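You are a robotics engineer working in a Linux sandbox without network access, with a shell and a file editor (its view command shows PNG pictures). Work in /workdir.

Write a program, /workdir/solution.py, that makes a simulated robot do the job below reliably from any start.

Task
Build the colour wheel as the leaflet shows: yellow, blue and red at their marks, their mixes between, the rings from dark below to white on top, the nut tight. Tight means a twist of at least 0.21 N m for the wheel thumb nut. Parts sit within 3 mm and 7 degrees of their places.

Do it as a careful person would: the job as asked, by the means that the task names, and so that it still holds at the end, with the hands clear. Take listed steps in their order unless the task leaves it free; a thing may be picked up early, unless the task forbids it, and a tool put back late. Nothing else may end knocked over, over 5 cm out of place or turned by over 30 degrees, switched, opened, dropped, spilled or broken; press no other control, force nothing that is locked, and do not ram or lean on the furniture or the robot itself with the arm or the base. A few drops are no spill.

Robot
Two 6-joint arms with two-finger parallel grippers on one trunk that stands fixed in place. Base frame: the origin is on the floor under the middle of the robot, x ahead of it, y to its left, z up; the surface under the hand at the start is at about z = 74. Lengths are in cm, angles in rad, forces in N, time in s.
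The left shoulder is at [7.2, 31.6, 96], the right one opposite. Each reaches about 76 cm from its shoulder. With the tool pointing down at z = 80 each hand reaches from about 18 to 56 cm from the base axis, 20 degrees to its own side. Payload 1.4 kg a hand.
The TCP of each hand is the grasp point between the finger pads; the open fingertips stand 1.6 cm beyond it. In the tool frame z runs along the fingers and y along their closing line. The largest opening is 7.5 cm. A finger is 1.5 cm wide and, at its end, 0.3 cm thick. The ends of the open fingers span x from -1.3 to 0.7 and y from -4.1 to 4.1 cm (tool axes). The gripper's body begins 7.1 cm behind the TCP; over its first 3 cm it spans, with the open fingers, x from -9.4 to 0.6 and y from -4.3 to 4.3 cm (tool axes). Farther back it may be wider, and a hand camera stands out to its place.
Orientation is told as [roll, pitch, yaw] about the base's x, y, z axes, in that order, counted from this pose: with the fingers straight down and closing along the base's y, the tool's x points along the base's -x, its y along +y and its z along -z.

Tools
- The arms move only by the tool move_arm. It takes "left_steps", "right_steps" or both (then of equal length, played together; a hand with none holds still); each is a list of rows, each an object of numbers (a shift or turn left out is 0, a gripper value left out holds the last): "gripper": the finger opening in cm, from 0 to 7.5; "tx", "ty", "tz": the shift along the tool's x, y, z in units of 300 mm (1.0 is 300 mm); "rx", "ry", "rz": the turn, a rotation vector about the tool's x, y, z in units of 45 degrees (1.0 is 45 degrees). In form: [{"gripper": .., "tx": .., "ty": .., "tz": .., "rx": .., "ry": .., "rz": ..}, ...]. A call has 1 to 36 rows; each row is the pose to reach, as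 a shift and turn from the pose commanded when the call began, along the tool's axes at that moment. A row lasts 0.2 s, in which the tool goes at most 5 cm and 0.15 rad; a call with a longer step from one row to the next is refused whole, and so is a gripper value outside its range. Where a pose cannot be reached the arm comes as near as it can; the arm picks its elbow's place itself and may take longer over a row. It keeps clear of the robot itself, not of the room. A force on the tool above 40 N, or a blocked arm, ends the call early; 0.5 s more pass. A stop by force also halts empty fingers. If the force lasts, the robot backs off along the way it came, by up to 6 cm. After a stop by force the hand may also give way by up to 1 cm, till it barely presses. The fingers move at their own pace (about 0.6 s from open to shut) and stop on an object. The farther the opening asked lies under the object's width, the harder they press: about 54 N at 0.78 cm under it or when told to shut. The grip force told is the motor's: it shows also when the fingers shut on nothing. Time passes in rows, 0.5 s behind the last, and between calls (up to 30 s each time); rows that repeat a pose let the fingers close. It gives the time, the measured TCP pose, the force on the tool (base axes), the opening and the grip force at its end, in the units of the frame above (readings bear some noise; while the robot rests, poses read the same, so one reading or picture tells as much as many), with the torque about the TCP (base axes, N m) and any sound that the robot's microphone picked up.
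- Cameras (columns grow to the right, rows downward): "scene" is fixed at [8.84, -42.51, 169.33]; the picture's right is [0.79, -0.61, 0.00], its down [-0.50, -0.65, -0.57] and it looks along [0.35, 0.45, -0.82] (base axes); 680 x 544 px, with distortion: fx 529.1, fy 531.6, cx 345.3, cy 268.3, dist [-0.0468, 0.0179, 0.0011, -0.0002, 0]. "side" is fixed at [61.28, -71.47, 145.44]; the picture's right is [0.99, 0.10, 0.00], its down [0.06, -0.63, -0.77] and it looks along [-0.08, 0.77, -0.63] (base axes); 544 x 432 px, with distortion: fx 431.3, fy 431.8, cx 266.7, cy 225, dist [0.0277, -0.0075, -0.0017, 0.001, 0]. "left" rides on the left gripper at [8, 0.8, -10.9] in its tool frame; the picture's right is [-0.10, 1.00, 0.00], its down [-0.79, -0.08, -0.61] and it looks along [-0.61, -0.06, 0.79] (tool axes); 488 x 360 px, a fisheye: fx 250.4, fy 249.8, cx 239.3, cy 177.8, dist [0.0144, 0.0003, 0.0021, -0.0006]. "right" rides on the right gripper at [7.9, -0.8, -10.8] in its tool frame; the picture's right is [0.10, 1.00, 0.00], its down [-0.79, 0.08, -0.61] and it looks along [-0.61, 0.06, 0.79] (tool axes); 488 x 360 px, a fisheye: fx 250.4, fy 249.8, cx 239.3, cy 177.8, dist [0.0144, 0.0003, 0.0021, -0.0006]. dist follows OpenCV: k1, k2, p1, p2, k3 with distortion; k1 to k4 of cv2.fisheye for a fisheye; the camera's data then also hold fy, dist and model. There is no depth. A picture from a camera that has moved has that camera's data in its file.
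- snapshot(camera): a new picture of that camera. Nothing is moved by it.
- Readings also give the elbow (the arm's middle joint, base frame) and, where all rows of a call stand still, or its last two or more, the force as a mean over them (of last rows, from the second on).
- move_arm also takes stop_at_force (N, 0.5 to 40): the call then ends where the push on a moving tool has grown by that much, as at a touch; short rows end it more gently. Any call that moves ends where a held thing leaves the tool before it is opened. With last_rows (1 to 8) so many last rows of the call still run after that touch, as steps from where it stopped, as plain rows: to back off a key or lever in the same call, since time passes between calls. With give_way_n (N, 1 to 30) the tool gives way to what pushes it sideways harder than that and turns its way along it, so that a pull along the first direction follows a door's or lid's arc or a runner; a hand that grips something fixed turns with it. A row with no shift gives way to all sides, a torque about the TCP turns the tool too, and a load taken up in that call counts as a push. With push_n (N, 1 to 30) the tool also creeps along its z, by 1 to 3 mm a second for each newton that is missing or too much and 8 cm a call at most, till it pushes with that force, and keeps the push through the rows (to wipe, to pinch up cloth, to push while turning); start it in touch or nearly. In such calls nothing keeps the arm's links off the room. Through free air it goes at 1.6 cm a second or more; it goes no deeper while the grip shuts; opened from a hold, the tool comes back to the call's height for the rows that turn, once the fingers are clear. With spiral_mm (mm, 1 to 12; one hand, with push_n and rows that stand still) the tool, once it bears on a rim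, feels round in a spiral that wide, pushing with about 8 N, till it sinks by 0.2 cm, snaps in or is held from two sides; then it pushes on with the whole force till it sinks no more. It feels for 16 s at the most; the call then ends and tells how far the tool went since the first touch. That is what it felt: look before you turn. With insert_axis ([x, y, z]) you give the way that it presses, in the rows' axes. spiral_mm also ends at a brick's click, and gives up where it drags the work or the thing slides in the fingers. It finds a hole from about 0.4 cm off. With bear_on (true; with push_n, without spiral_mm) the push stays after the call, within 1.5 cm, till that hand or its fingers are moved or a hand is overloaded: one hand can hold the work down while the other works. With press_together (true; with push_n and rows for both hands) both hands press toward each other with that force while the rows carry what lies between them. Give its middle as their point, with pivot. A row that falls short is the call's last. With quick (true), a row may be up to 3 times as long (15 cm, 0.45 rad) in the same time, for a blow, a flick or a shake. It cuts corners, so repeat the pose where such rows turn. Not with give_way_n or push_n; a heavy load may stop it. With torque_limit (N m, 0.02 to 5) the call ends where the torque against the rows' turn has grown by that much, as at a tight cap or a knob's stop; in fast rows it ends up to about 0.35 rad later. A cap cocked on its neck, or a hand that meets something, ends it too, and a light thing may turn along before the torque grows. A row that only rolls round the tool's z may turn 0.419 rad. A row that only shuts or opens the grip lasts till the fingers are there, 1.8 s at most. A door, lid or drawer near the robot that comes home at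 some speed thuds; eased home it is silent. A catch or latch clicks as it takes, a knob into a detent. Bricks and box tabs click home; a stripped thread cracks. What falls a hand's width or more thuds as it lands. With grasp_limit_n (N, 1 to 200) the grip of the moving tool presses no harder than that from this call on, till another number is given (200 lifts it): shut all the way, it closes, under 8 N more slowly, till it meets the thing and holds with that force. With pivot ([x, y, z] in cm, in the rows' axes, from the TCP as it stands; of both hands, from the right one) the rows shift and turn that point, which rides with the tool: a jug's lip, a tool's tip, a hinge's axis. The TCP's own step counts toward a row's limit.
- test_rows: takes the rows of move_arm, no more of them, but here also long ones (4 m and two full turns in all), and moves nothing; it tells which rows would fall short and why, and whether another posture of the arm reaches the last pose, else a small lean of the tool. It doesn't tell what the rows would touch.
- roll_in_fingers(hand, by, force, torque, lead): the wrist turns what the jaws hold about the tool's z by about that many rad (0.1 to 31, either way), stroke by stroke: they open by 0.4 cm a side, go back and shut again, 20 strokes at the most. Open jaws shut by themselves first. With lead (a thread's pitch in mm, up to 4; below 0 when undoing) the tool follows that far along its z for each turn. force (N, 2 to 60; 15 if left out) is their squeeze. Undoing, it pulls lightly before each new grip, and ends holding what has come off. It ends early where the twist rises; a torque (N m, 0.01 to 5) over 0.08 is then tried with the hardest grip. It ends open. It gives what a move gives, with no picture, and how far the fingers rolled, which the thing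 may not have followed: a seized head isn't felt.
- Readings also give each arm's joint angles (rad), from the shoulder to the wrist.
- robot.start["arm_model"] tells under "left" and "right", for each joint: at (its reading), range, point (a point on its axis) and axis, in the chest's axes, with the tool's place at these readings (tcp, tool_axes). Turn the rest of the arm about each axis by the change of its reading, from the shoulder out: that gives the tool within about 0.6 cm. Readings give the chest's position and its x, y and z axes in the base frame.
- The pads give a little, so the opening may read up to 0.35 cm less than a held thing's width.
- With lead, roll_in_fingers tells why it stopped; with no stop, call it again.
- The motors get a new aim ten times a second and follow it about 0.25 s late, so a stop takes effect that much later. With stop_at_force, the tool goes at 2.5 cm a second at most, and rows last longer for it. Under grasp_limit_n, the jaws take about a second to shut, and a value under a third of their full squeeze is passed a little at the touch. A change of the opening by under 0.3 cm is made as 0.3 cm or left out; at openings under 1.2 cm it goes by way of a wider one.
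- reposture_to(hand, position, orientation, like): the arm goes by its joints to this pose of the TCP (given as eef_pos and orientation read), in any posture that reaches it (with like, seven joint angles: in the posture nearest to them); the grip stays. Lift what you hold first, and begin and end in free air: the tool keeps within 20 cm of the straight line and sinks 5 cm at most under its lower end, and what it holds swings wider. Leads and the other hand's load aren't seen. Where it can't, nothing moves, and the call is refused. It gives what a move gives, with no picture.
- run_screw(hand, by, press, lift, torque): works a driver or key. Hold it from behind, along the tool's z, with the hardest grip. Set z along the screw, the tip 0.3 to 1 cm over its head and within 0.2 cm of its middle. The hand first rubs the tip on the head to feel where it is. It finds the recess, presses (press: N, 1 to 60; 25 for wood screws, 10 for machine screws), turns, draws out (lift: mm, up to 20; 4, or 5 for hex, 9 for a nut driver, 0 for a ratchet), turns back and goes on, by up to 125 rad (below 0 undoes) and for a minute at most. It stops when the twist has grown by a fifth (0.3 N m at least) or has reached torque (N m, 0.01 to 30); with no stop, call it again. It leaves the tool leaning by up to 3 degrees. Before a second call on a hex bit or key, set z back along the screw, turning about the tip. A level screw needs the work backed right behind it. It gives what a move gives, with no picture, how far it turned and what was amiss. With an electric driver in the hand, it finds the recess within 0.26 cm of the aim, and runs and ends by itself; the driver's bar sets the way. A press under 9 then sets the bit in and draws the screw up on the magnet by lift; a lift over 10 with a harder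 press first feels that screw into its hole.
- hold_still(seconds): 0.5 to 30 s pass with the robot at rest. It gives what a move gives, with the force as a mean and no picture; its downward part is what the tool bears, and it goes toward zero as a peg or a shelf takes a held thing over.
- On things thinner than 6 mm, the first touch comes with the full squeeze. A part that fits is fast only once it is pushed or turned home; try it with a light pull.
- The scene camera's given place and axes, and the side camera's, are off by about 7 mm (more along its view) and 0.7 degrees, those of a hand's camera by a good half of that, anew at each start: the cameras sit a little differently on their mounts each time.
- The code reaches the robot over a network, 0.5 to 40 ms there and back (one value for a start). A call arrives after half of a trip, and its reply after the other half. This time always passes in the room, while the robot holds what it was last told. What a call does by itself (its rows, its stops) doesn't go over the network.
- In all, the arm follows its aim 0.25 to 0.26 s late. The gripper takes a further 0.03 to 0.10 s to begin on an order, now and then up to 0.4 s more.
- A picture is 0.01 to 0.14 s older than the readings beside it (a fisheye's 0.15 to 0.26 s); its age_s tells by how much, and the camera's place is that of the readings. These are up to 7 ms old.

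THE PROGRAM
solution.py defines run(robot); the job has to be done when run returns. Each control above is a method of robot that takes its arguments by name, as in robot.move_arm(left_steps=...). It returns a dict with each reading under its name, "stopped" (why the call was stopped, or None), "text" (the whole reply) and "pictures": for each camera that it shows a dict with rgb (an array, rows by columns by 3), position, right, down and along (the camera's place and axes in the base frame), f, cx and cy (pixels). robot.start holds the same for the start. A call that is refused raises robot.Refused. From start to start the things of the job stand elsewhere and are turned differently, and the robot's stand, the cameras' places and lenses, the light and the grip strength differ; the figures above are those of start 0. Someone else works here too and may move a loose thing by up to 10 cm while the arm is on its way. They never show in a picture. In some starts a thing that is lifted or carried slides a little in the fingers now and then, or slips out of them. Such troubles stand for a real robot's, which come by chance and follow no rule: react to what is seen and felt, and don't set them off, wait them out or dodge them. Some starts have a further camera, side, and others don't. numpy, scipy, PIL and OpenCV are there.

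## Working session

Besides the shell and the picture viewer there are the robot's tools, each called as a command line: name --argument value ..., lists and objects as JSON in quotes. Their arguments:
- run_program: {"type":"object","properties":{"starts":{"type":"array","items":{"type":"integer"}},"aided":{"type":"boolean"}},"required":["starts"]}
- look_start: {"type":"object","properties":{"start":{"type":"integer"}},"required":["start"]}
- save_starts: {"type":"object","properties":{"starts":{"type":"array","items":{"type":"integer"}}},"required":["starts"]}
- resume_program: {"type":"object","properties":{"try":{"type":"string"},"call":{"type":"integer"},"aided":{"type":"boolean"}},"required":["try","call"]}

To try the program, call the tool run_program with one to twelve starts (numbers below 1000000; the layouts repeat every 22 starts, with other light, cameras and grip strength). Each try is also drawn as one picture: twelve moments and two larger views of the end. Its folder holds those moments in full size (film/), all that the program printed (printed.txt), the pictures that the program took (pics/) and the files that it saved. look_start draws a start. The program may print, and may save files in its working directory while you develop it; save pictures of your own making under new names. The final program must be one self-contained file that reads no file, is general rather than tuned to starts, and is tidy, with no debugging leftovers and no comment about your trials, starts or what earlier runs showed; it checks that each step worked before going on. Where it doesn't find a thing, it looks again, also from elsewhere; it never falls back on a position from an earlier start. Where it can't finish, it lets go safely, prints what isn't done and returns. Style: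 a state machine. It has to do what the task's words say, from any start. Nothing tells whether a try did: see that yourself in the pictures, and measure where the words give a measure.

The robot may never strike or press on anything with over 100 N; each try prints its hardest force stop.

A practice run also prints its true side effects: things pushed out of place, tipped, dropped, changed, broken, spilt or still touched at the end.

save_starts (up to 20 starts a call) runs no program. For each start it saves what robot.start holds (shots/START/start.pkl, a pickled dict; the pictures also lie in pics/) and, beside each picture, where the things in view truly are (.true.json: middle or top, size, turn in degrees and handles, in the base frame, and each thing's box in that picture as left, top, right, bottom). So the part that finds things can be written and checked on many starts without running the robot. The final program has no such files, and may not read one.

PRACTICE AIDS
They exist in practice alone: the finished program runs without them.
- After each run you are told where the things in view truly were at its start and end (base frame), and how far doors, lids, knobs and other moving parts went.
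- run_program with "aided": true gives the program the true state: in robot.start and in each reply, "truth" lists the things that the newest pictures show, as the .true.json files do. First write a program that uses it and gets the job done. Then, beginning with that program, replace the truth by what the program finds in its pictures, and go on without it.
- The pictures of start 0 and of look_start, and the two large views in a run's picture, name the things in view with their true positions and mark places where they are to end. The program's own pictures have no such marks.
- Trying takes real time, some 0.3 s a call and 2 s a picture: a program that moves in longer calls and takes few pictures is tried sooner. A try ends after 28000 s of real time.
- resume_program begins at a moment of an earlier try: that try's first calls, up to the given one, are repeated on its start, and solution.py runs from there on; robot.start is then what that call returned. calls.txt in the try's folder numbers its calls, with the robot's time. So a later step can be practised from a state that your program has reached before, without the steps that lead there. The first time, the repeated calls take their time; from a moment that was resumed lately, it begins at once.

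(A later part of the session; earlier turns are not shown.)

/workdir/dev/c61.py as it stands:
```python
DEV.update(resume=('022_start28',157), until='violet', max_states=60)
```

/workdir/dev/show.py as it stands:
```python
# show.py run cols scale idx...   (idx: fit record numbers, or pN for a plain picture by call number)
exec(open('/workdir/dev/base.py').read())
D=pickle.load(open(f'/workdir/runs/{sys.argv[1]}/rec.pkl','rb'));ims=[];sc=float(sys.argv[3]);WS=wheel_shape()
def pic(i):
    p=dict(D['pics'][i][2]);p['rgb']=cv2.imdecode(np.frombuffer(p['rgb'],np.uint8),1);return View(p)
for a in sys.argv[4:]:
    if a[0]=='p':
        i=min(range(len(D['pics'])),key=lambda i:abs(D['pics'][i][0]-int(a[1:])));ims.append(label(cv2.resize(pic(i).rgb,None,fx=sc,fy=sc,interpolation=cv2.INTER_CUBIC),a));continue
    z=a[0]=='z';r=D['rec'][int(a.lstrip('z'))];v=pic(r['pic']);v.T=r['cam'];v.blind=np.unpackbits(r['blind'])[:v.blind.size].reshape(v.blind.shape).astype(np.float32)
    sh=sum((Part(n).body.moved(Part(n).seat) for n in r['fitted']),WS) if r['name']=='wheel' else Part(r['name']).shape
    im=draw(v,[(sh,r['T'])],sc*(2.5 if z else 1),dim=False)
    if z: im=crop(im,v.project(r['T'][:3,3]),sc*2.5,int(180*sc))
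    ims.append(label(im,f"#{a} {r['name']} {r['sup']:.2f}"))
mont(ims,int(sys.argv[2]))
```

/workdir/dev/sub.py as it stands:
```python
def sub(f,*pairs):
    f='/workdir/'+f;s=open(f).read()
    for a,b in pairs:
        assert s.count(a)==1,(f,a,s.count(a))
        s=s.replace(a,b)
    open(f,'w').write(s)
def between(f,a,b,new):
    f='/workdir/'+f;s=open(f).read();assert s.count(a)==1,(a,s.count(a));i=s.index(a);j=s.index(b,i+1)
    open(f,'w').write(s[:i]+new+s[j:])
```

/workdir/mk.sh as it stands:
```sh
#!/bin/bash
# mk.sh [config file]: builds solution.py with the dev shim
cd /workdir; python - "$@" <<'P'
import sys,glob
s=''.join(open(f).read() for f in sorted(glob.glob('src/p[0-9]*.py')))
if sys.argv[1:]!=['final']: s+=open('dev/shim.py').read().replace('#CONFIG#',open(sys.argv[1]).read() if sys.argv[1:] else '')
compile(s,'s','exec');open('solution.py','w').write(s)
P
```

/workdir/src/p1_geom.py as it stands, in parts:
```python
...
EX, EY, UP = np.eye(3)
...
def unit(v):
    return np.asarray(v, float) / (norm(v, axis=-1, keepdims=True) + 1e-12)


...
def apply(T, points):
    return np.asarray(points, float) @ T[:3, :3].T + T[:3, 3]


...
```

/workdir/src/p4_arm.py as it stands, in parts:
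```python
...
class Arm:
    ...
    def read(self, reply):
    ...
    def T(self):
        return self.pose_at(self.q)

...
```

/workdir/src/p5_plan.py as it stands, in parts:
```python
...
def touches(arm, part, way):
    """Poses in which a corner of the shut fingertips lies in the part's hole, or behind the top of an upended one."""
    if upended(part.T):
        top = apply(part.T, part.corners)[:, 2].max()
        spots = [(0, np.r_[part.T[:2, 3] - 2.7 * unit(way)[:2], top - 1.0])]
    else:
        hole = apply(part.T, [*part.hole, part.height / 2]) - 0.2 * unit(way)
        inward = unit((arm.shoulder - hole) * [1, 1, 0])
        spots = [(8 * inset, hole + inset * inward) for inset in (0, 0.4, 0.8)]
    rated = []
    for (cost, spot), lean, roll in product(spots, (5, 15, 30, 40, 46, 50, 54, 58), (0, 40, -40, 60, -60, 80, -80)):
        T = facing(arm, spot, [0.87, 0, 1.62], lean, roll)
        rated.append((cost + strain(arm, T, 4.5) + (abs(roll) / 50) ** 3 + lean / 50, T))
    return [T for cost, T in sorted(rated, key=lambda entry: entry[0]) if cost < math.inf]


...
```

```bash
cd /workdir; grep -v "^S choose" runs/028_start35/log.txt | cut -c1-160 | head -90
```

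```text
S inspect indigo c226 t0 a2 
  c227 r n10 at [ 49.44 -28.3   87.52] miss [-0.27 -0.08 -0.23  0.22  0.6  -0.16] op7.51 tw0.04
   #0 ochre 0.93/46 [ 0.07  0.    0.   -0.09  0.14 -5.43] tilt0
   #1 indigo 0.27/19 [ 1.56 -0.32  0.19  1.38  1.32 -3.69] tilt20
   #2 indigo 0.23/16 [ 1.69 -0.47  0.17  0.14 -1.78  2.1 ] tilt19
   #3 indigo 0.24/17 [ 1.29 -0.58  0.57  4.64  9.04  2.64] 
   #4 indigo 0.88/39 [   1.04    0.58    0.58  -53.48  -75.33 -105.82] tilt86
S decide indigo c228 t594 a2 
S drag indigo c228 t594 a2 
   DRAG [ 52.03 -27.59  76.36] tilt86 plan None ('right', 'lean15', 'roll0', 'room7.7', array([ 0.57, -5.17, -0.  ]))
  c229 r n5 at [ 52.16 -24.87  84.4 ] miss [ 0.01  0.    0.17 -0.01 -0.1  -0.3 ] op0.00 tw0.01
   #5 indigo 0.53/24 [ 0.02 -0.19 -0.06 -6.18 -0.17 -1.05] 
  c231 r n12 at [ 52.19 -24.46  80.24] miss [-0.02  0.17  0.19 -0.05 -0.33 -0.09] op0.00 tw0.02
  c232 r n15 at [ 53.04 -29.58  80.37] miss [ 0.28  0.06  0.13  0.14 -0.56  0.24] op0.00 tw-0.02
  c233 r n9 at [ 52.81 -29.56  84.91] miss [-0.23  0.02 -0.45 -0.02  0.65 -0.  ] op0.00 tw-0.03
S inspect indigo c233 t612 a3 
  c234 r n5 at [ 51.02 -30.23  88.45] miss [-0.02  0.12 -0.15  0.05  0.35 -0.07] op7.51 tw0.02
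   #6 ochre 0.85/44 [-0.08  0.08  0.01 -0.11  0.14 -2.86] tilt0
   #7 indigo 0.28/20 [  0.13   2.03  -0.86  58.43  82.69 102.17] tilt18
   #8 indigo 0.27/18 [ 0.58  2.12 -1.37 48.39 93.98 86.25] tilt0
   #9 indigo 0.86/38 [-0.67  2.81 -0.01  8.01  7.88 -3.53] 
S decide indigo c235 t615 a3 
S drag indigo c235 t615 a3 
   DRAG [ 51.66 -27.56  76.22] tilt84 plan None ('right', 'lean15', 'roll0', 'room7.8', array([ 0.13, -5.2 , -0.  ]))
  c236 r n5 at [ 51.81 -24.69  84.1 ] miss [-0.21  0.13  0.09  0.06  0.42 -0.17] op0.00 tw-0.03
   #10 indigo 0.42/22 [-0.06 -0.13  0.02 -6.31 -0.77 -0.27] 
S inspect indigo c237 t619 a4 
  c238 r n5 at [ 50.38 -27.53  88.45] miss [ 0.01  0.09 -0.08  0.2   0.03 -0.33] op7.48 tw-0.02
   #11 ochre 0.87/43 [ 0.03  0.   -0.05  0.01  0.28 -4.32] tilt0
   #12 indigo 0.24/17 [  0.78  -1.12  -0.6   59.1   68.73 107.21] tilt19
   #13 indigo 0.24/15 [ 0.87 -1.   -0.73 41.08 68.4  97.3 ] tilt15
   #14 indigo 0.89/38 [-0.09 -0.04  0.22 -4.21 -4.07  5.22] 
S decide indigo c239 t621 a4 
S drag indigo c239 t621 a4 
   DRAG [ 51.57 -27.6   76.25] tilt88 plan None ('right', 'lean15', 'roll0', 'room8.2', array([ 0.62, -5.16, -0.  ]))
  c240 r n5 at [ 51.62 -24.96  83.96] miss [-0.04 -0.08 -0.08  0.23  0.15 -0.68] op0.00 tw-0.01
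   #15 indigo 0.72/30 [ 0.15 -0.19  0.01 -3.95  0.27 -1.54] 
  c242 r n11 at [ 52.11 -24.87  80.31] miss [ 0.2  -0.07  0.25 -0.02 -0.42 -0.36] op0.00 tw0.01
  c243 r n15 at [ 53.07 -29.94  80.5 ] miss [ 0.34  0.1   0.19 -0.09 -0.92  0.27] op0.00 tw-0.03
  c244 r n9 at [ 53.   -30.07  85.09] miss [-0.07 -0.13 -0.4  -0.    0.42 -0.19] op0.00 tw-0.03
S inspect indigo c244 t638 a5 
  c245 r n5 at [ 50.77 -30.3   88.38] miss [ 0.02  0.05 -0.18 -0.22  0.07 -0.01] op7.51 tw0.01
   #16 ochre 0.86/44 [-0.05 -0.04  0.02 -0.2   0.2  -5.04] tilt0
   #17 indigo 0.29/18 [ 0.46  2.01 -0.85 61.45 80.99 98.91] tilt17
   #18 indigo 0.29/19 [ 0.5   2.03 -0.89 61.33 81.11 98.98] tilt17
   #19 indigo 0.88/35 [  -0.2     2.78    0.16   14.4  -175.99   -6.52] 
S decide indigo c246 t640 a5 
S drag indigo c246 t640 a5 
   DRAG [ 51.82 -27.59  77.12] tilt84 plan None ('right', 'lean15', 'roll0', 'room7.8', array([ 0.34, -5.19, -0.  ]))
  c247 r n5 at [ 51.89 -24.67  84.07] miss [-0.18  0.18  0.14  0.29 -0.08 -0.1 ] op0.00 tw0.06
   #20 indigo 0.58/21 [-0.26 -0.05 -0.29 -6.01  0.05 -2.2 ] 
  c249 r n12 at [ 51.89 -24.56  79.48] miss [-0.02  0.06 -0.05 -0.02 -0.02 -0.16] op0.00 tw0.03
  c250 r n15 at [ 52.14 -29.87  79.08] miss [-0.09 -0.12 -0.4  -0.16  0.18  0.15] op0.00 tw-0.02
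  c251 r n9 at [ 52.06 -29.84  83.79] miss [-0.08  0.03 -0.3  -0.01  0.43  0.  ] op0.00 tw0.03
S inspect indigo c251 t657 a6 
  c252 r n5 at [ 50.5  -30.15  89.14] miss [ 0.06  0.06  0.   -0.04 -0.05 -0.23] op7.51 tw0.02
   #21 ochre 0.83/41 [ 0.04  0.05 -0.02 -0.1   0.31 -3.36] tilt0
   #22 indigo 0.85/56 [-0.48  0.28 -1.87 55.28 85.66 84.65] tilt0
S decide indigo c253 t660 a6 
S pick indigo c253 t660 a6 right cost3.0 lean0 finalTrue op5.2 directTrue at[ 51.25 -29.95  74.9 ] tilt0
  c254 r n9 at [ 51.19 -30.08  79.95] miss [-0.06 -0.13  0.13  0.1   0.09 -0.06] op5.19 tw-0.05
   #23 indigo 0.78/51 [-0.1  -0.04 -0.   -0.09  0.59 -0.42] 
  c256 r n11 at [ 51.21 -29.99  76.04] miss [ 0.06  0.01  0.03 -0.19 -0.42 -0.31] op5.19 tw0.01
  c257 grip (0, 200) op3.80 51.2
  c258 r n6 at [ 51.01 -29.99  78.55] miss [-0.15  0.11 -0.41  0.12  0.48 -0.09] op3.80 tw0.00
   #24 indigo 0.67/37 [-0.13  0.02 -0.08  0.23 -0.81 -0.25] 
S carry indigo c259 t672 a6 
S fit_block indigo c259 t672 a6 
  c260 r n27 at [37.11 12.11 83.61] miss [ 0.1  -0.12  0.04 -0.12  0.18  0.21] op3.80 tw0.05
  c261 r n11 at [36.97 12.22 80.97] miss [-0.04 -0.02 -0.09 -0.15  0.05 -0.29] op3.80 tw0.02
   #25 indigo 0.70/36 [ 0.01  0.   -0.    0.    0.91 -0.2 ] 
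   #26 wheel 0.69/267 [-0.07 -0.17  0.   -0.29 -0.11  0.29] 
   MISS [-0.11 -0.14  2.09 -1.11 -0.04 -0.39]
  c263 r n11 at [36.99 12.   79.8 ] miss [-0.   -0.08 -0.03  0.17 -0.06 -0.08] op3.80 tw0.01
   OVER [-0.    0.07  0.92 -0.18  0.28  0.22]
  c264 r n5 at [36.94 11.98 78.88] miss [-0.06 -0.01  0.2  -0.    0.11 -0.41] F [-0. -0. -2.] op3.80 tw0.04
  c265 r n1 at [36.91 11.96 78.88] miss [-0.03 -0.03 -0.   -0.05  0.04  0.15] op3.80 tw0.02
  c266 grip (4.5,) op4.49 0.2
  c267 r n7 at [36.88 11.92 82.08] miss [-0.15  0.   -0.44 -0.16  0.33  0.04] op4.49 tw0.05
S check indigo c267 t697 a6 
   #27 indigo 0.71/43 [ 0.01  0.03 -0.01  1.29  1.    0.02] 
   #28 wheel 0.61/293 [ 0.07 -0.05  0.   -0.35 -0.08 -0.24] 
S inspect teal c268 t697 a1 
CUT
END {'calls': 268, 'pics': 13, 't': 696.9, 'states': 25, 'last': 12, 'inner': 0, 'ho': 263}
```

```bash
cd /workdir; cat > /tmp/e.py <<'E'
exec(open('/workdir/dev/sub.py').read())
sub('src/p5_plan.py',
('''        top = apply(part.T, part.corners)[:, 2].max()
        spots = [(0, np.r_[part.T[:2, 3] - 2.7 * unit(way)[:2], top - 1.0])]
''','''        spots = [(0, part.T[:3, 3] - 2.7 * unit(way) + 0.6 * UP)]
'''),
("or behind the top of an upended one","or behind a part that is upended"))
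E
python /tmp/e.py; ./mk.sh dev/c61.py
```

```text
(no output)
```

resume_program --try "022_start28" --call 157

```text
start 28: the program ran to its end; ended at 770 s after 98 calls; force stops 0; side effects: none; picture: runs/029_start28/film.png
truly, at the start (base frame, cm): wheel base middle [54.0, 6.0, 80.8], turned -90.0 degrees; yellow colour block middle [36.3, 23.1, 74.9], turned 83.0 degrees; lime colour block middle [46.3, -30.9, 76.1], turned 5.0 degrees; green colour block middle [44.3, 26.1, 76.1], turned -56.0 degrees; teal colour block middle [54.3, -12.1, 76.1], turned 96.0 degrees; blue colour block middle [54.1, 38.1, 76.1], turned -171.0 degrees; indigo colour block middle [43.7, -40.6, 74.9], turned -15.0 degrees; violet colour block middle [72.7, 42.9, 75.8], turned -176.0 degrees; magenta colour block middle [60.9, -39.2, 75.6], turned -141.0 degrees; red colour block middle [35.8, -19.6, 74.9], turned 58.0 degrees; vermilion colour block middle [72.4, 35.2, 75.8], turned -113.0 degrees; orange colour block middle [72.6, -15.5, 75.8], turned 70.0 degrees; amber colour block middle [39.9, 41.4, 76.1], turned -168.0 degrees; black tone ring middle [62.0, -14.0, 76.0], turned -90.0 degrees; umber tone ring middle [53.0, 26.0, 76.0], turned -90.0 degrees; ochre tone ring middle [53.3, -34.4, 76.0], turned -75.0 degrees
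truly, at the end (base frame, cm): wheel base middle [44.5, 6.2, 80.8], turned -74.0 degrees; yellow colour block middle [53.0, 8.6, 77.9], turned -74.0 degrees; lime colour block middle [45.9, -30.9, 76.1], turned 5.0 degrees; green colour block middle [43.8, 26.1, 76.1], turned -56.0 degrees; teal colour block middle [54.0, -12.2, 76.1], turned 96.0 degrees; indigo colour block middle [43.7, -40.6, 74.9], turned -15.0 degrees; violet colour block middle [72.5, 42.9, 75.7], turned -174.0 degrees; magenta colour block middle [60.6, -39.3, 75.6], turned -137.0 degrees; red colour block middle [38.2, 12.4, 77.9], turned 45.0 degrees; vermilion colour block middle [72.3, 35.2, 75.7], turned -113.0 degrees; orange colour block middle [65.1, -40.4, 76.1], turned 73.0 degrees; amber colour block middle [39.5, 41.4, 76.1], turned -168.0 degrees; black tone ring middle [61.6, -14.1, 76.0], turned -90.0 degrees; umber tone ring middle [52.6, 25.9, 76.0], turned -90.0 degrees; ochre tone ring middle [52.9, -34.5, 76.0], turned -75.0 degrees; light ochre tone ring middle [43.7, 34.0, 76.0], turned -164.0 degrees
```

```bash
cd /workdir; grep -v "^S choose" runs/029_start28/log.txt | cut -c1-160 | head -120
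```

```text
S decide orange c157 t0 a4 
S drag orange c157 t0 a4 
   DRAG [ 78.68 -21.04  74.9 ] tilt0 plan None ('right', 'lean58', 'roll-81', 'room1.2', array([ -3.62, -13.52,   0.  ]))
  c159 r n41 at [ 77.58 -20.52  81.24] miss [-0.02 -0.23  0.05  0.17  0.34 -0.35] op0.00 tw-0.01
   #0 orange 0.84/73 [ 0.03 -0.03 -0.01  0.54 -0.55  0.66] 
  c161 r n11 at [ 77.65 -20.07  77.67] miss [ 0.02  0.26  0.29 -0.07 -0.24  0.11] op0.00 tw0.05
  c162 r n11 at [ 77.85 -20.51  77.71] miss [ 0.24  0.09  0.63  0.26 -0.71  0.02] op0.00 tw0.07
  c163 r n3 at [ 77.81 -20.55  77.25] miss [ 0.2   0.05  0.51  0.26 -0.9  -0.08] op0.00 tw0.03
  c164 r n5 at [ 77.74 -20.7   76.83] miss [ 0.12 -0.37  0.35  0.04 -0.58 -0.83] F [-0. -0. -2.] op0.00 tw0.01
  c166 r n37 at [ 74.53 -33.73  76.81] miss [ 0.53  0.13  0.34 -0.25 -2.64  0.5 ] F [-0.26 -0.97 -3.  ] op0.00 tw-0.02
  c167 r n9 at [ 74.28 -33.8   80.79] miss [-0.25 -0.08 -1.02  0.1   0.83 -0.01] op0.00 tw0.00
S inspect orange c167 t460 a5 
  c168 r n10 at [ 67.1  -31.41  90.51] miss [-0.07  0.   -0.52 -0.15  0.41 -0.24] op7.45 tw0.07
   #1 orange 0.90/78 [-0.18  1.17  0.03 -0.18 -0.07 -8.32] tilt0
S decide orange c169 t463 a5 
S drag orange c169 t463 a5 
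   DRAG [ 75.43 -33.3   74.9 ] tilt0 plan 17.0 ('right', 'lean50', 'roll-42', 'room1.0', array([-0.91, -3.38,  0.  ]))
  c170 r n13 at [ 74.89 -32.7   81.89] miss [-0.05 -0.01  0.14 -0.03  0.   -0.08] op0.00 tw0.02
   #2 orange 0.87/76 [ 0.   -0.01 -0.   -0.46 -0.66  0.07] 
  c172 r n11 at [ 75.   -32.68  77.92] miss [ 0.06  0.01 -0.03  0.24 -0.3   0.08] op0.00 tw0.04
  c173 r n5 at [ 75.62 -32.55  77.41] miss [ 0.68  0.15  0.36  0.3  -1.98 -0.16] F [-0. -0. -2.] op0.00 tw0.03
  c174 r n11 at [ 74.61 -36.08  77.02] miss [ 0.57  0.   -0.02  0.37 -2.17  0.05] F [-0.26 -0.97 -3.  ] op0.00 tw-0.04
  c175 r n9 at [ 74.52 -36.07  81.25] miss [-0.09  0.   -0.77 -0.17  0.61  0.16] op0.00 tw0.01
S inspect orange c175 t483 a6 
  c176 r n13 at [ 66.57 -33.51  88.78] miss [-0.34 -0.12 -0.83  0.04  1.01 -0.1 ] op7.49 tw-0.02
   #3 orange 0.86/74 [-0.17  0.8  -0.04  0.08 -0.11 -2.27] tilt0
S decide orange c177 t487 a6 
S drag orange c177 t487 a6 
   DRAG [ 74.93 -35.9   74.9 ] tilt0 plan 16.5 ('right', 'lean50', 'roll-42', 'room1.2', array([-9.9, -9.9,  0. ]))
  c178 r n14 at [ 74.52 -35.35  81.78] miss [-0.03 -0.04  0.02  0.18  0.13 -0.06] op0.00 tw-0.01
   #4 orange 0.88/76 [-0.2   0.03 -0.03 -0.48 -0.34  0.49] 
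  c180 r n11 at [ 73.97 -35.1   77.38] miss [-0.37  0.19 -0.53  0.29  0.62  0.26] op0.00 tw0.03
  c181 r n12 at [ 74.61 -35.39  78.33] miss [-0.11  0.08 -0.12  0.27  0.2   0.17] op0.00 tw0.07
  c182 r n3 at [ 75.01 -35.48  78.28] miss [ 0.29 -0.01  0.24  0.07 -0.78 -0.07] op0.00 tw0.05
  c183 r n6 at [ 75.55 -35.33  77.35] miss [ 1.21 -0.04  0.33 -0.4  -4.01 -0.46] F [-0. -0. -2.] op0.00 tw0.00
  c185 r n37 at [ 64.98 -45.28  77.08] miss [ 0.54 -0.09  0.07 -0.29 -1.92  0.24] F [-0.71 -0.71 -3.  ] op0.00 tw-0.05
  c186 r n9 at [ 64.79 -45.42  81.44] miss [-0.19 -0.14 -0.64  0.13  0.59 -0.01] op0.00 tw0.00
S inspect orange c186 t519 a7 
  c188 r n32 at [ 60.54 -47.64  86.08] miss [-0.05 -0.03 -0.06  0.03  0.07  0.06] op7.49 tw0.04
   #5 magenta 0.81/19 [-0.18  0.14  0.08  1.66  1.14  5.51] tilt20
   #6 orange 1.00/74 [ 0.12  0.74 -0.01 -0.27 -0.38 -1.94] tilt0
S decide orange c189 t527 a7 
S pick orange c189 t527 a7 right cost6.5 lean40 finalFalse op7.2 directFalse at[ 65.49 -45.12  74.9 ] tilt0
  c190 r n17 at [ 65.01 -44.82  79.74] miss [-0.09 -0.04 -0.26  0.23  0.2  -0.05] op7.22 tw0.02
   #7 orange 0.95/72 [-0.07  0.07 -0.06 -0.66 -0.27 -0.77] 
  c192 r n11 at [ 65.11 -44.85  76.18] miss [ 0.07 -0.15  0.04 -0.05 -0.   -0.19] op7.22 tw0.04
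  c193 grip (0, 15) op4.91 13.6
  c194 r n6 at [ 64.64 -44.66  77.85] miss [-0.37  0.08 -1.01  0.21  1.05 -0.  ] op4.91 tw0.05
   #8 orange 0.89/58 [-0.45  0.08 -0.31 -0.23 -0.02 -0.13] 
S carry orange c195 t544 a7 
S set_down orange c195 t544 a7 
  REPLY move_arm stopped in row 9 (right hand): the held thing left the tool; the commanded pose is now the measured one []
  c196 r n44 at [ 64.62 -44.47  82.18] miss [  36.37  -36.03    3.47   -1.68    0.46 -153.96] op2.42 tw-0.01
S recover orange c196 t547 a8 
  c198 r n1 at [ 64.62 -44.47  82.18] miss [ 0.05 -0.01  0.07 -0.02 -0.12  0.  ] op0.08 tw0.00
  c199 grip (1.58,) op1.60 0.1
  c200 r n7 at [ 64.59 -44.45  85.61] miss [-0.03  0.01 -0.56  0.1   0.49  0.  ] op1.60 tw0.00
S survey orange c200 t554 a9 
  RESYNC right
  c202 r n20 at [ 22.91 -51.03 100.12] miss [-0.09 -0.03  0.12 -0.19 -0.03  0.04] op7.49 tw-0.03
   found {'orange': [17.0, -58.0], 'violet': [73.0, 44.0], 'green': [44.0, 28.0], 'teal': [54.0, -11.0], 'lime': [46.0, -30.0], 'amber': [39.0, 43.0], 'vermilio
S inspect orange c203 t560 a10 
  c204 r n26 at [ 12.7  -53.32  94.17] miss [-0.09 -0.12  0.5  -1.37  0.06 -0.05] op7.49 tw-0.02
   #9 orange 0.00/0 [   0.08   -0.08   -1.38 -100.21   -7.46  -85.6 ] tilt0
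   #10 orange 0.01/0 [ -0.04  -0.23  -1.38  88.82 -74.9  118.24] tilt0
   #11 orange 0.00/0 [ -0.02   0.02  -0.01 -38.97  22.53  -1.37] 
   #12 orange 0.02/0 [  -0.01    0.03   -0.02   71.9  -127.18   54.89] tilt45
S survey orange c205 t576 a11 
  c206 r n26 at [ 22.95 -50.9   99.67] miss [-0.05  0.1  -0.33  0.75  0.67  0.13] op7.49 tw-0.03
  c208 l n18 at [33.48 19.17 98.07] miss [ 0.12 -0.19  0.11 -1.09 -0.53 -1.25] op7.49 tw0.00
   found {'violet': [72.0, 44.0], 'green': [44.0, 28.0], 'indigo': [43.0, -37.0], 'lime': [45.0, -29.0], 'vermilion': [72.0, 37.0], 'umber': [52.0, 28.0], 'ochr
  c210 l n9 at [50.52 22.23 96.44] miss [ 0.18  0.04  0.11  0.23 -0.69 -0.24] op7.49 tw-0.01
   found {'orange': [67.0, -44.0], 'violet': [73.0, 44.0], 'teal': [54.0, -11.0], 'vermilion': [72.0, 37.0], 'magenta': [59.0, -35.0], 'black': [61.0, -13.0], '
S inspect orange c211 t600 a12 
  c212 l n15 at [28.01 44.39 99.94] miss [ 0.01  0.39 -0.06  0.89 -0.09  0.01] op7.49 tw-0.02
  c213 r n21 at [ 60.12 -45.99  86.11] miss [ 0.01 -0.12 -0.09 -0.05 -0.02 -0.13] op7.49 tw0.02
   #13 magenta 0.80/53 [ 0.05 -0.06 -0.15  0.57  0.47  0.73] tilt21
   #14 orange 0.06/5 [-0.25  0.34  0.1  -0.17  0.2  11.27] tilt0
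   #15 orange 0.39/16 [  -0.31    5.5     0.06    0.37    0.29 -169.54] tilt0
   #16 orange 0.05/6 [ 0.14  1.72 -0.39  0.07  4.78 79.78] 
   #17 orange 0.29/15 [ -1.42   4.42   1.18  42.41 -14.7   80.55] tilt41
S survey orange c214 t618 a13 
  c215 r n21 at [ 23.11 -51.05 100.41] miss [ 0.11 -0.05  0.41 -0.4  -0.52 -0.04] op7.49 tw-0.03
  c217 l n14 at [31.11 20.29 97.96] miss [-0.03  0.09 -0.01 -0.18 -0.34 -1.01] op7.49 tw0.00
   found {'violet': [72.0, 44.0], 'green': [44.0, 28.0], 'indigo': [42.0, -37.0], 'lime': [45.0, -29.0], 'amber': [40.0, 43.0], 'vermilion': [71.0, 36.0], 'umbe
  c219 l n12 at [55.22 25.48 96.46] miss [ 0.33  0.06  0.12  0.13 -0.91 -0.1 ] op7.49 tw0.01
   found {'violet': [73.0, 44.0], 'vermilion': [72.0, 37.0], 'black': [61.0, -13.0], 'white': [62.0, 46.0]}
  c221 l n11 at [50.49 47.73 96.  ] miss [ 0.09 -0.03 -0.34  0.46  0.44 -0.1 ] op7.49 tw-0.01
   found {'violet': [72.0, 44.0], 'vermilion': [72.0, 37.0], 'white': [62.0, 46.0]}
  c223 l n10 at [30.93 48.71 98.  ] miss [ 0.35  0.11  0.04  0.01 -0.88  0.08] op7.49 tw0.00
   found {'violet': [72.0, 45.0], 'green': [44.0, 28.0], 'amber': [40.0, 43.0], 'vermilion': [72.0, 37.0], 'umber': [53.0, 28.0], 'sand': [44.0, 36.0], 'white':
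  c225 l n6 at [28.18 44.06 99.69] miss [ 0.18  0.06 -0.31 -0.13  0.23 -0.51] op7.49 tw0.01
  c226 r n21 at [36.15 -6.6  97.73] miss [ 0.09  0.06 -0.23  0.3   0.38 -0.52] op7.49 tw0.03
   found {'green': [44.0, 27.0], 'teal': [54.0, -11.0], 'amber': [39.0, 42.0], 'vermilion': [71.0, 35.0], 'black': [62.0, -13.0], 'sand': [44.0, 35.0], 'white':
  c228 r n9 at [ 52.42 -12.14  96.25] miss [ 0.03 -0.02 -0.09 -0.17  0.18  0.21] op7.49 tw0.01
   found {'green': [43.0, 27.0], 'teal': [54.0, -11.0], 'vermilion': [71.0, 35.0], 'black': [61.0, -13.0], 'umber': [52.0, 27.0], 'white': [61.0, 45.0]}
  c230 r n11 at [ 54.49 -33.09  95.81] miss [ 0.06  0.03 -0.53 -0.09  0.61  0.14] op7.49 tw0.03
   found {'orange': [66.0, -40.0], 'teal': [54.0, -11.0], 'magenta': [61.0, -38.0], 'black': [61.0, -13.0], 'white': [77.0, 14.0]}
S inspect orange c231 t682 a14 
  c232 r n9 at [ 57.22 -37.94  89.48] miss [ 0.07  0.04 -0.04 -0.08 -0.05 -0.03] op7.49 tw0.04
   #18 magenta 0.93/63 [ 0.19  0.01 -0.01  0.56  0.74  0.36] tilt22
   #19 orange 0.44/34 [  0.55   0.59   0.46  20.11   0.35 -84.36] tilt18
   #20 orange 0.45/34 [  0.63   0.58   0.41  20.61   0.29 -84.33] tilt19
   #21 orange 0.49/35 [  0.57   0.59   0.4   24.25  -1.65 -84.49] 
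   #22 orange 0.54/17 [ 0.56 -0.35  1.18 37.93 30.85  5.38] tilt49
S decide orange c233 t688 a14 
S pick orange c233 t688 a14 right cost7.8 lean85 finalFalse op6.4 directFalse at[ 66.68 -39.93  76.31] tilt49
  c234 r n13 at [ 66.39 -40.11  81.11] miss [-0.01 -0.07  0.11  0.19 -0.2  -0.46] op6.40 tw0.03
   #23 orange 0.33/24 [ 0.08 -0.02 -0.23  2.12 -4.24  3.04] 
S inspect orange c235 t696 a15 
  c236 r n11 at [ 57.46 -38.4   90.3 ] miss [-0.26 -0.1  -0.56  0.17  1.26  0.1 ] op7.49 tw-0.05
   #24 magenta 0.84/62 [ 0.16 -0.04  0.04 -1.96 -1.92 -3.66] tilt19
   #25 orange 0.38/29 [ -0.27  -0.01  -1.42 -39.77 -29.3  -11.93] tilt1
   #26 orange 0.30/23 [  0.05   0.13  -1.4  -38.75 -30.32  -8.62] tilt0
   #27 orange 0.58/39 [  0.43   0.41   0.34 -41.55  44.59 -59.93] 
S decide orange c237 t700 a15 
S pick orange c237 t700 a15 right cost7.8 lean75 finalFalse op7.0 directFalse at[ 67.11 -39.51  77.01] tilt45
  c238 r n13 at [ 66.86 -39.73  81.92] miss [ 0.    0.05  0.09  0.13  0.14 -0.32] op6.98 tw0.06
   #28 orange 0.03/8 [-0.23 -0.28 -0.2  -1.94  0.22 -0.47] 
S inspect orange c239 t707 a16 
```

```bash
cd /workdir; grep -c "grip (0, 15)" runs/02[12]*/log.txt; grep -h "left the tool" runs/0*/log.txt | wc -l; grep -h -A3 "grip (0, 15)" runs/02[12]*/log.txt | grep -v " n6 at" | cut -c1-110 | head -80; python dev/show.py 029_start28 4 1.0 z7 z8 z15 z17 z19 z22 z27 z28; grep -v "^S choose" runs/029_start28/log.txt | cut -c1-160 | tail -n +121 | head -50
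```

```text
runs/021_start0/log.txt:4
runs/021_start21/log.txt:6
runs/021_start3/log.txt:1
runs/021_start4/log.txt:3
runs/022_start24/log.txt:3
runs/022_start27/log.txt:3
runs/022_start28/log.txt:1
runs/022_start3/log.txt:2
runs/022_start34/log.txt:5
runs/022_start35/log.txt:2
runs/022_start36/log.txt:2
runs/022_start43/log.txt:3
4
  c152 grip (0, 15) op4.83 10.4
   #56 orange 0.84/52 [-0.35  0.08 -0.43  0.22 -0.04 -0.05]
S carry orange c154 t408 a1 
--
  c166 grip (0, 15) op4.68 11.0
   #60 orange 0.93/57 [-0.01  0.04 -0.18 -0.11  0.21  0.06]
S carry orange c168 t439 a2 
--
  c339 grip (0, 15) op5.10 12.9
   #131 vermilion 0.08/4 [-0.01  0.   -0.02  0.05  0.81 -0.04]
   #132 vermilion 0.67/21 [ -0.42  -0.03  -0.08   3.18 -26.44 -11.7 ]
--
  c372 grip (0, 15) op4.44 11.3
   #146 magenta 0.34/10 [-0.26 -0.01 -0.13 -0.11  3.17  0.07]
   #147 magenta 0.38/9 [-0.28 -0.01 -0.2  -0.35  1.52 -0.04]
--
  c183 grip (0, 15) op4.85 13.2
   #64 violet 0.29/19 [-0.39  0.02 -0.11 -0.21  2.92  0.27]
   #65 violet 0.59/33 [-0.48  0.02 -0.45  0.48 -0.3   0.66]
--
  c197 grip (0, 15) op4.92 15.2
   #70 violet 0.58/31 [-0.18  0.01 -0.16  0.19  1.79  0.15]
   #71 violet 0.61/31 [-0.25 -0.   -0.17  1.34 -0.55 -0.39]
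--
  c246 grip (0, 15) op5.33 12.3
   #90 green 0.72/48 [-0.28 -0.05 -0.35 -0.   -0.37  0.67]
S carry green c248 t617 a2 
--
  c282 grip (0, 15) op5.03 16.5
   #102 indigo 0.92/49 [-0.25  0.01 -0.3  -0.33 -1.37  0.67]
S carry indigo c284 t716 a1 
--
  c464 grip (0, 15) op4.96 15.2
   #165 vermilion 0.83/47 [-0.4   0.01 -0.39 -0.66 -0.01  0.12]
S carry vermilion c466 t1165 a1 
--
  c479 grip (0, 15) op4.96 15.6
  REPLY move_arm stopped in row 5 (left hand): the held thing left the tool; the commanded pose is now the mea
S recover vermilion c480 t1197 a3 
--
  c229 grip (0, 15) op0.00 38.9
  c230 l n1 at [71.01 40.34 77.12] miss [0. 0. 0. 0. 0. 0.] op0.00 tw0.00
  c231 grip (np.float64(6.747470625230937),) op6.80 0.0
  c232 l n7 at [70.68 40.28 80.35] miss [-0.25 -0.04 -0.61 -0.06  0.44  0.  ] op6.80 tw-0.03
--
  c199 grip (0, 15) op4.95 14.9
   #73 violet 0.69/46 [-0.36 -0.1  -0.17 -0.22 -0.59 -0.73]
S carry violet c201 t528 a1 
--
  c356 grip (0, 15) op4.84 9.7
   #138 vermilion 0.98/53 [-0.33 -0.01 -0.25 -0.48 -0.32  0.3 ]
S carry vermilion c358 t926 a1 
--
  c371 grip (0, 15) op4.80 14.4
   #143 vermilion 0.94/53 [-0.23 -0.03 -0.09 -0.31 -0.65  0.51]
S carry vermilion c373 t960 a2 
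--
  c137 grip (0, 15) op0.11 0.0
  c138 r n1 at [ 72.87 -36.7   77.96] miss [ 0.01 -0.    0.03 -0.   -0.08  0.  ] op0.11 tw0.02
  c139 grip (np.float64(7.5),) op7.50 0.1
  c140 r n7 at [ 72.83 -36.69  81.37] miss [ 0.03  0.01 -0.48 -0.11 -0.23  0.09] op7.50 tw0.05
--
  c147 grip (0, 15) op3.56 11.9
  c148 r n1 at [ 71.18 -36.47  76.58] miss [ 0.03 -0.   -0.06  0.02  0.14 -0.  ] op3.56 tw0.04
  c149 grip (np.float64(7.5),) op7.45 0.1
  REPLY move_arm None ['the left forearm leant on something, up to 5 N']
--
  c157 grip (0, 15) op0.00 44.4
  c158 r n1 at [ 73.   -35.27  76.46] miss [ 0.02 -0.   -0.   -0.   -0.05  0.  ] op0.00 tw0.03
  c159 grip (np.float64(7.011823327161303),) op7.03 0.0
  c160 r n7 at [ 72.99 -35.25  80.25] miss [-0.05  0.02 -0.35  0.    0.08  0.  ] op7.03 tw0.03
--
  c202 grip (0, 15) op4.56 12.7
   #74 violet 0.17/5 [-0.19  0.   -0.16 -0.04  2.82  0.07] 
   #75 violet 0.36/13 [-0.41  0.   -0.16 -0.49 -1.39  0.53] 
--
  c506 grip (0, 15) op4.65 12.1
   #173 vermilion 0.85/47 [-0.11 -0.01 -0.18 -0.16 -0.23  0.12] 
S carry vermilion c508 t1365 a1 
--
  c240 r n19 at [ 61.17 -40.91  92.99] miss [ 0.2  -0.05  0.01  0.03 -0.24  0.06] op7.49 tw0.03
   #29 magenta 0.81/47 [-0.24  0.02 -0.03 -0.92  0.22  3.49] tilt18
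   #30 orange 0.28/22 [  -0.57    0.38   -1.64  -43.93   64.45 -144.79] tilt15
   #31 orange 0.28/21 [  -1.93    0.54   -2.12  -50.36   16.6  -105.98] tilt0
   #32 orange 0.51/36 [ -1.9    0.16  -0.86  26.6  -13.73  59.68] 
   #33 orange 0.71/60 [ -1.96   0.38  -0.92  83.69 -10.22  58.04] tilt90
S decide orange c241 t713 a16 
S drag orange c241 t713 a16 
   DRAG [ 65.15 -39.14  76.18] tilt90 plan None None
S inspect orange c241 t713 a17 
  c243 r n40 at [ 53.54 -35.69  96.67] miss [-0.04 -0.08 -0.3   0.18  0.24 -0.06] op7.49 tw-0.02
   #34 magenta 0.91/67 [-0.08  0.06  0.04  2.09  0.66 -1.19] tilt20
   #35 orange 0.35/23 [ -0.25   0.55  -0.69 -89.99 -17.21 -86.89] tilt12
   #36 orange 0.36/22 [ -0.24   0.28  -0.65 -20.74 -81.62 -15.94] tilt14
   #37 orange 0.79/58 [ 0.02  0.03 -0.27  0.68 -0.75 -0.47] 
S decide orange c244 t727 a17 
S drag orange c244 t727 a17 
   DRAG [ 65.17 -39.1   76.14] tilt89 plan None None
S inspect orange c244 t727 a18 
  c246 r n40 at [ 52.88 -38.48  98.89] miss [ 0.01  0.02 -0.03 -0.04 -0.13 -0.08] op7.49 tw-0.05
   #38 magenta 0.90/65 [-0.03 -0.08 -0.    1.48  1.87  0.93] tilt23
   #39 orange 0.48/36 [  0.62  -0.34  -1.23 -53.24 -72.8  -28.69] tilt0
   #40 orange 0.49/35 [  0.67  -0.37  -1.26 -52.83 -73.2  -27.97] tilt0
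   #41 orange 0.80/69 [-0.11 -0.09 -0.16 -0.6   0.49  0.27] 
S decide orange c247 t739 a18 
S drag orange c247 t739 a18 
   DRAG [ 65.05 -39.2   76.18] tilt89 plan None None
S inspect orange c247 t739 a19 
  c248 r n15 at [ 56.66 -39.34  98.8 ] miss [-0.05 -0.08  0.07  0.03 -0.05  0.06] op7.49 tw0.03
   #42 magenta 0.89/57 [ 0.11 -0.03 -0.11 -3.66 -2.77 -1.35] tilt18
   #43 orange 0.36/28 [  0.16   0.09  -1.24  77.97 -72.52  97.28] tilt0
   #44 orange 0.36/28 [  0.16   0.09  -1.25  77.76 -72.63  97.15] tilt0
   #45 orange 0.68/59 [ 0.09 -0.04 -0.31  0.04  0.3  -0.52] 
S decide orange c249 t746 a19 
S drag orange c249 t746 a19 
   DRAG [ 65.14 -39.24  76.18] tilt90 plan None None
S inspect orange c249 t746 a20 
  c251 r n40 at [ 48.14 -35.98 108.56] miss [ 0.    0.02  0.11  0.09 -0.1  -0.07] op7.49 tw-0.01
   #46 magenta 0.92/66 [-0.05  0.14  0.16  2.07  1.15  1.33] tilt20
   #47 orange 0.43/28 [  0.08   0.42  -0.84 -21.26 -83.86 -17.09] tilt15
   #48 orange 0.40/30 [  0.48   0.28  -1.19 -33.01 -83.5   -5.57] tilt0
   #49 orange 0.72/54 [ 0.    0.18 -0.16  0.07 -0.48 -0.38] 
S decide orange c252 t758 a20 
S drag orange c252 t758 a20 
   DRAG [ 65.14 -39.06  76.17] tilt89 plan None None
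S inspect orange c252 t758 a21 
  c254 r n40 at [ 54.07 -37.42 110.77] miss [ 0.23 -0.06 -0.19  0.18  0.06  0.01] op7.49 tw-0.05
   #50 magenta 0.95/58 [ 0.07 -0.13 -0.12 -2.04 -1.25 -0.94] tilt18
   #51 orange 0.42/31 [  0.17  -0.04  -1.27  80.36 -71.78 100.42] tilt0
   #52 orange 0.42/31 [  0.17  -0.04  -1.27  80.26 -71.84 100.33] tilt0
```

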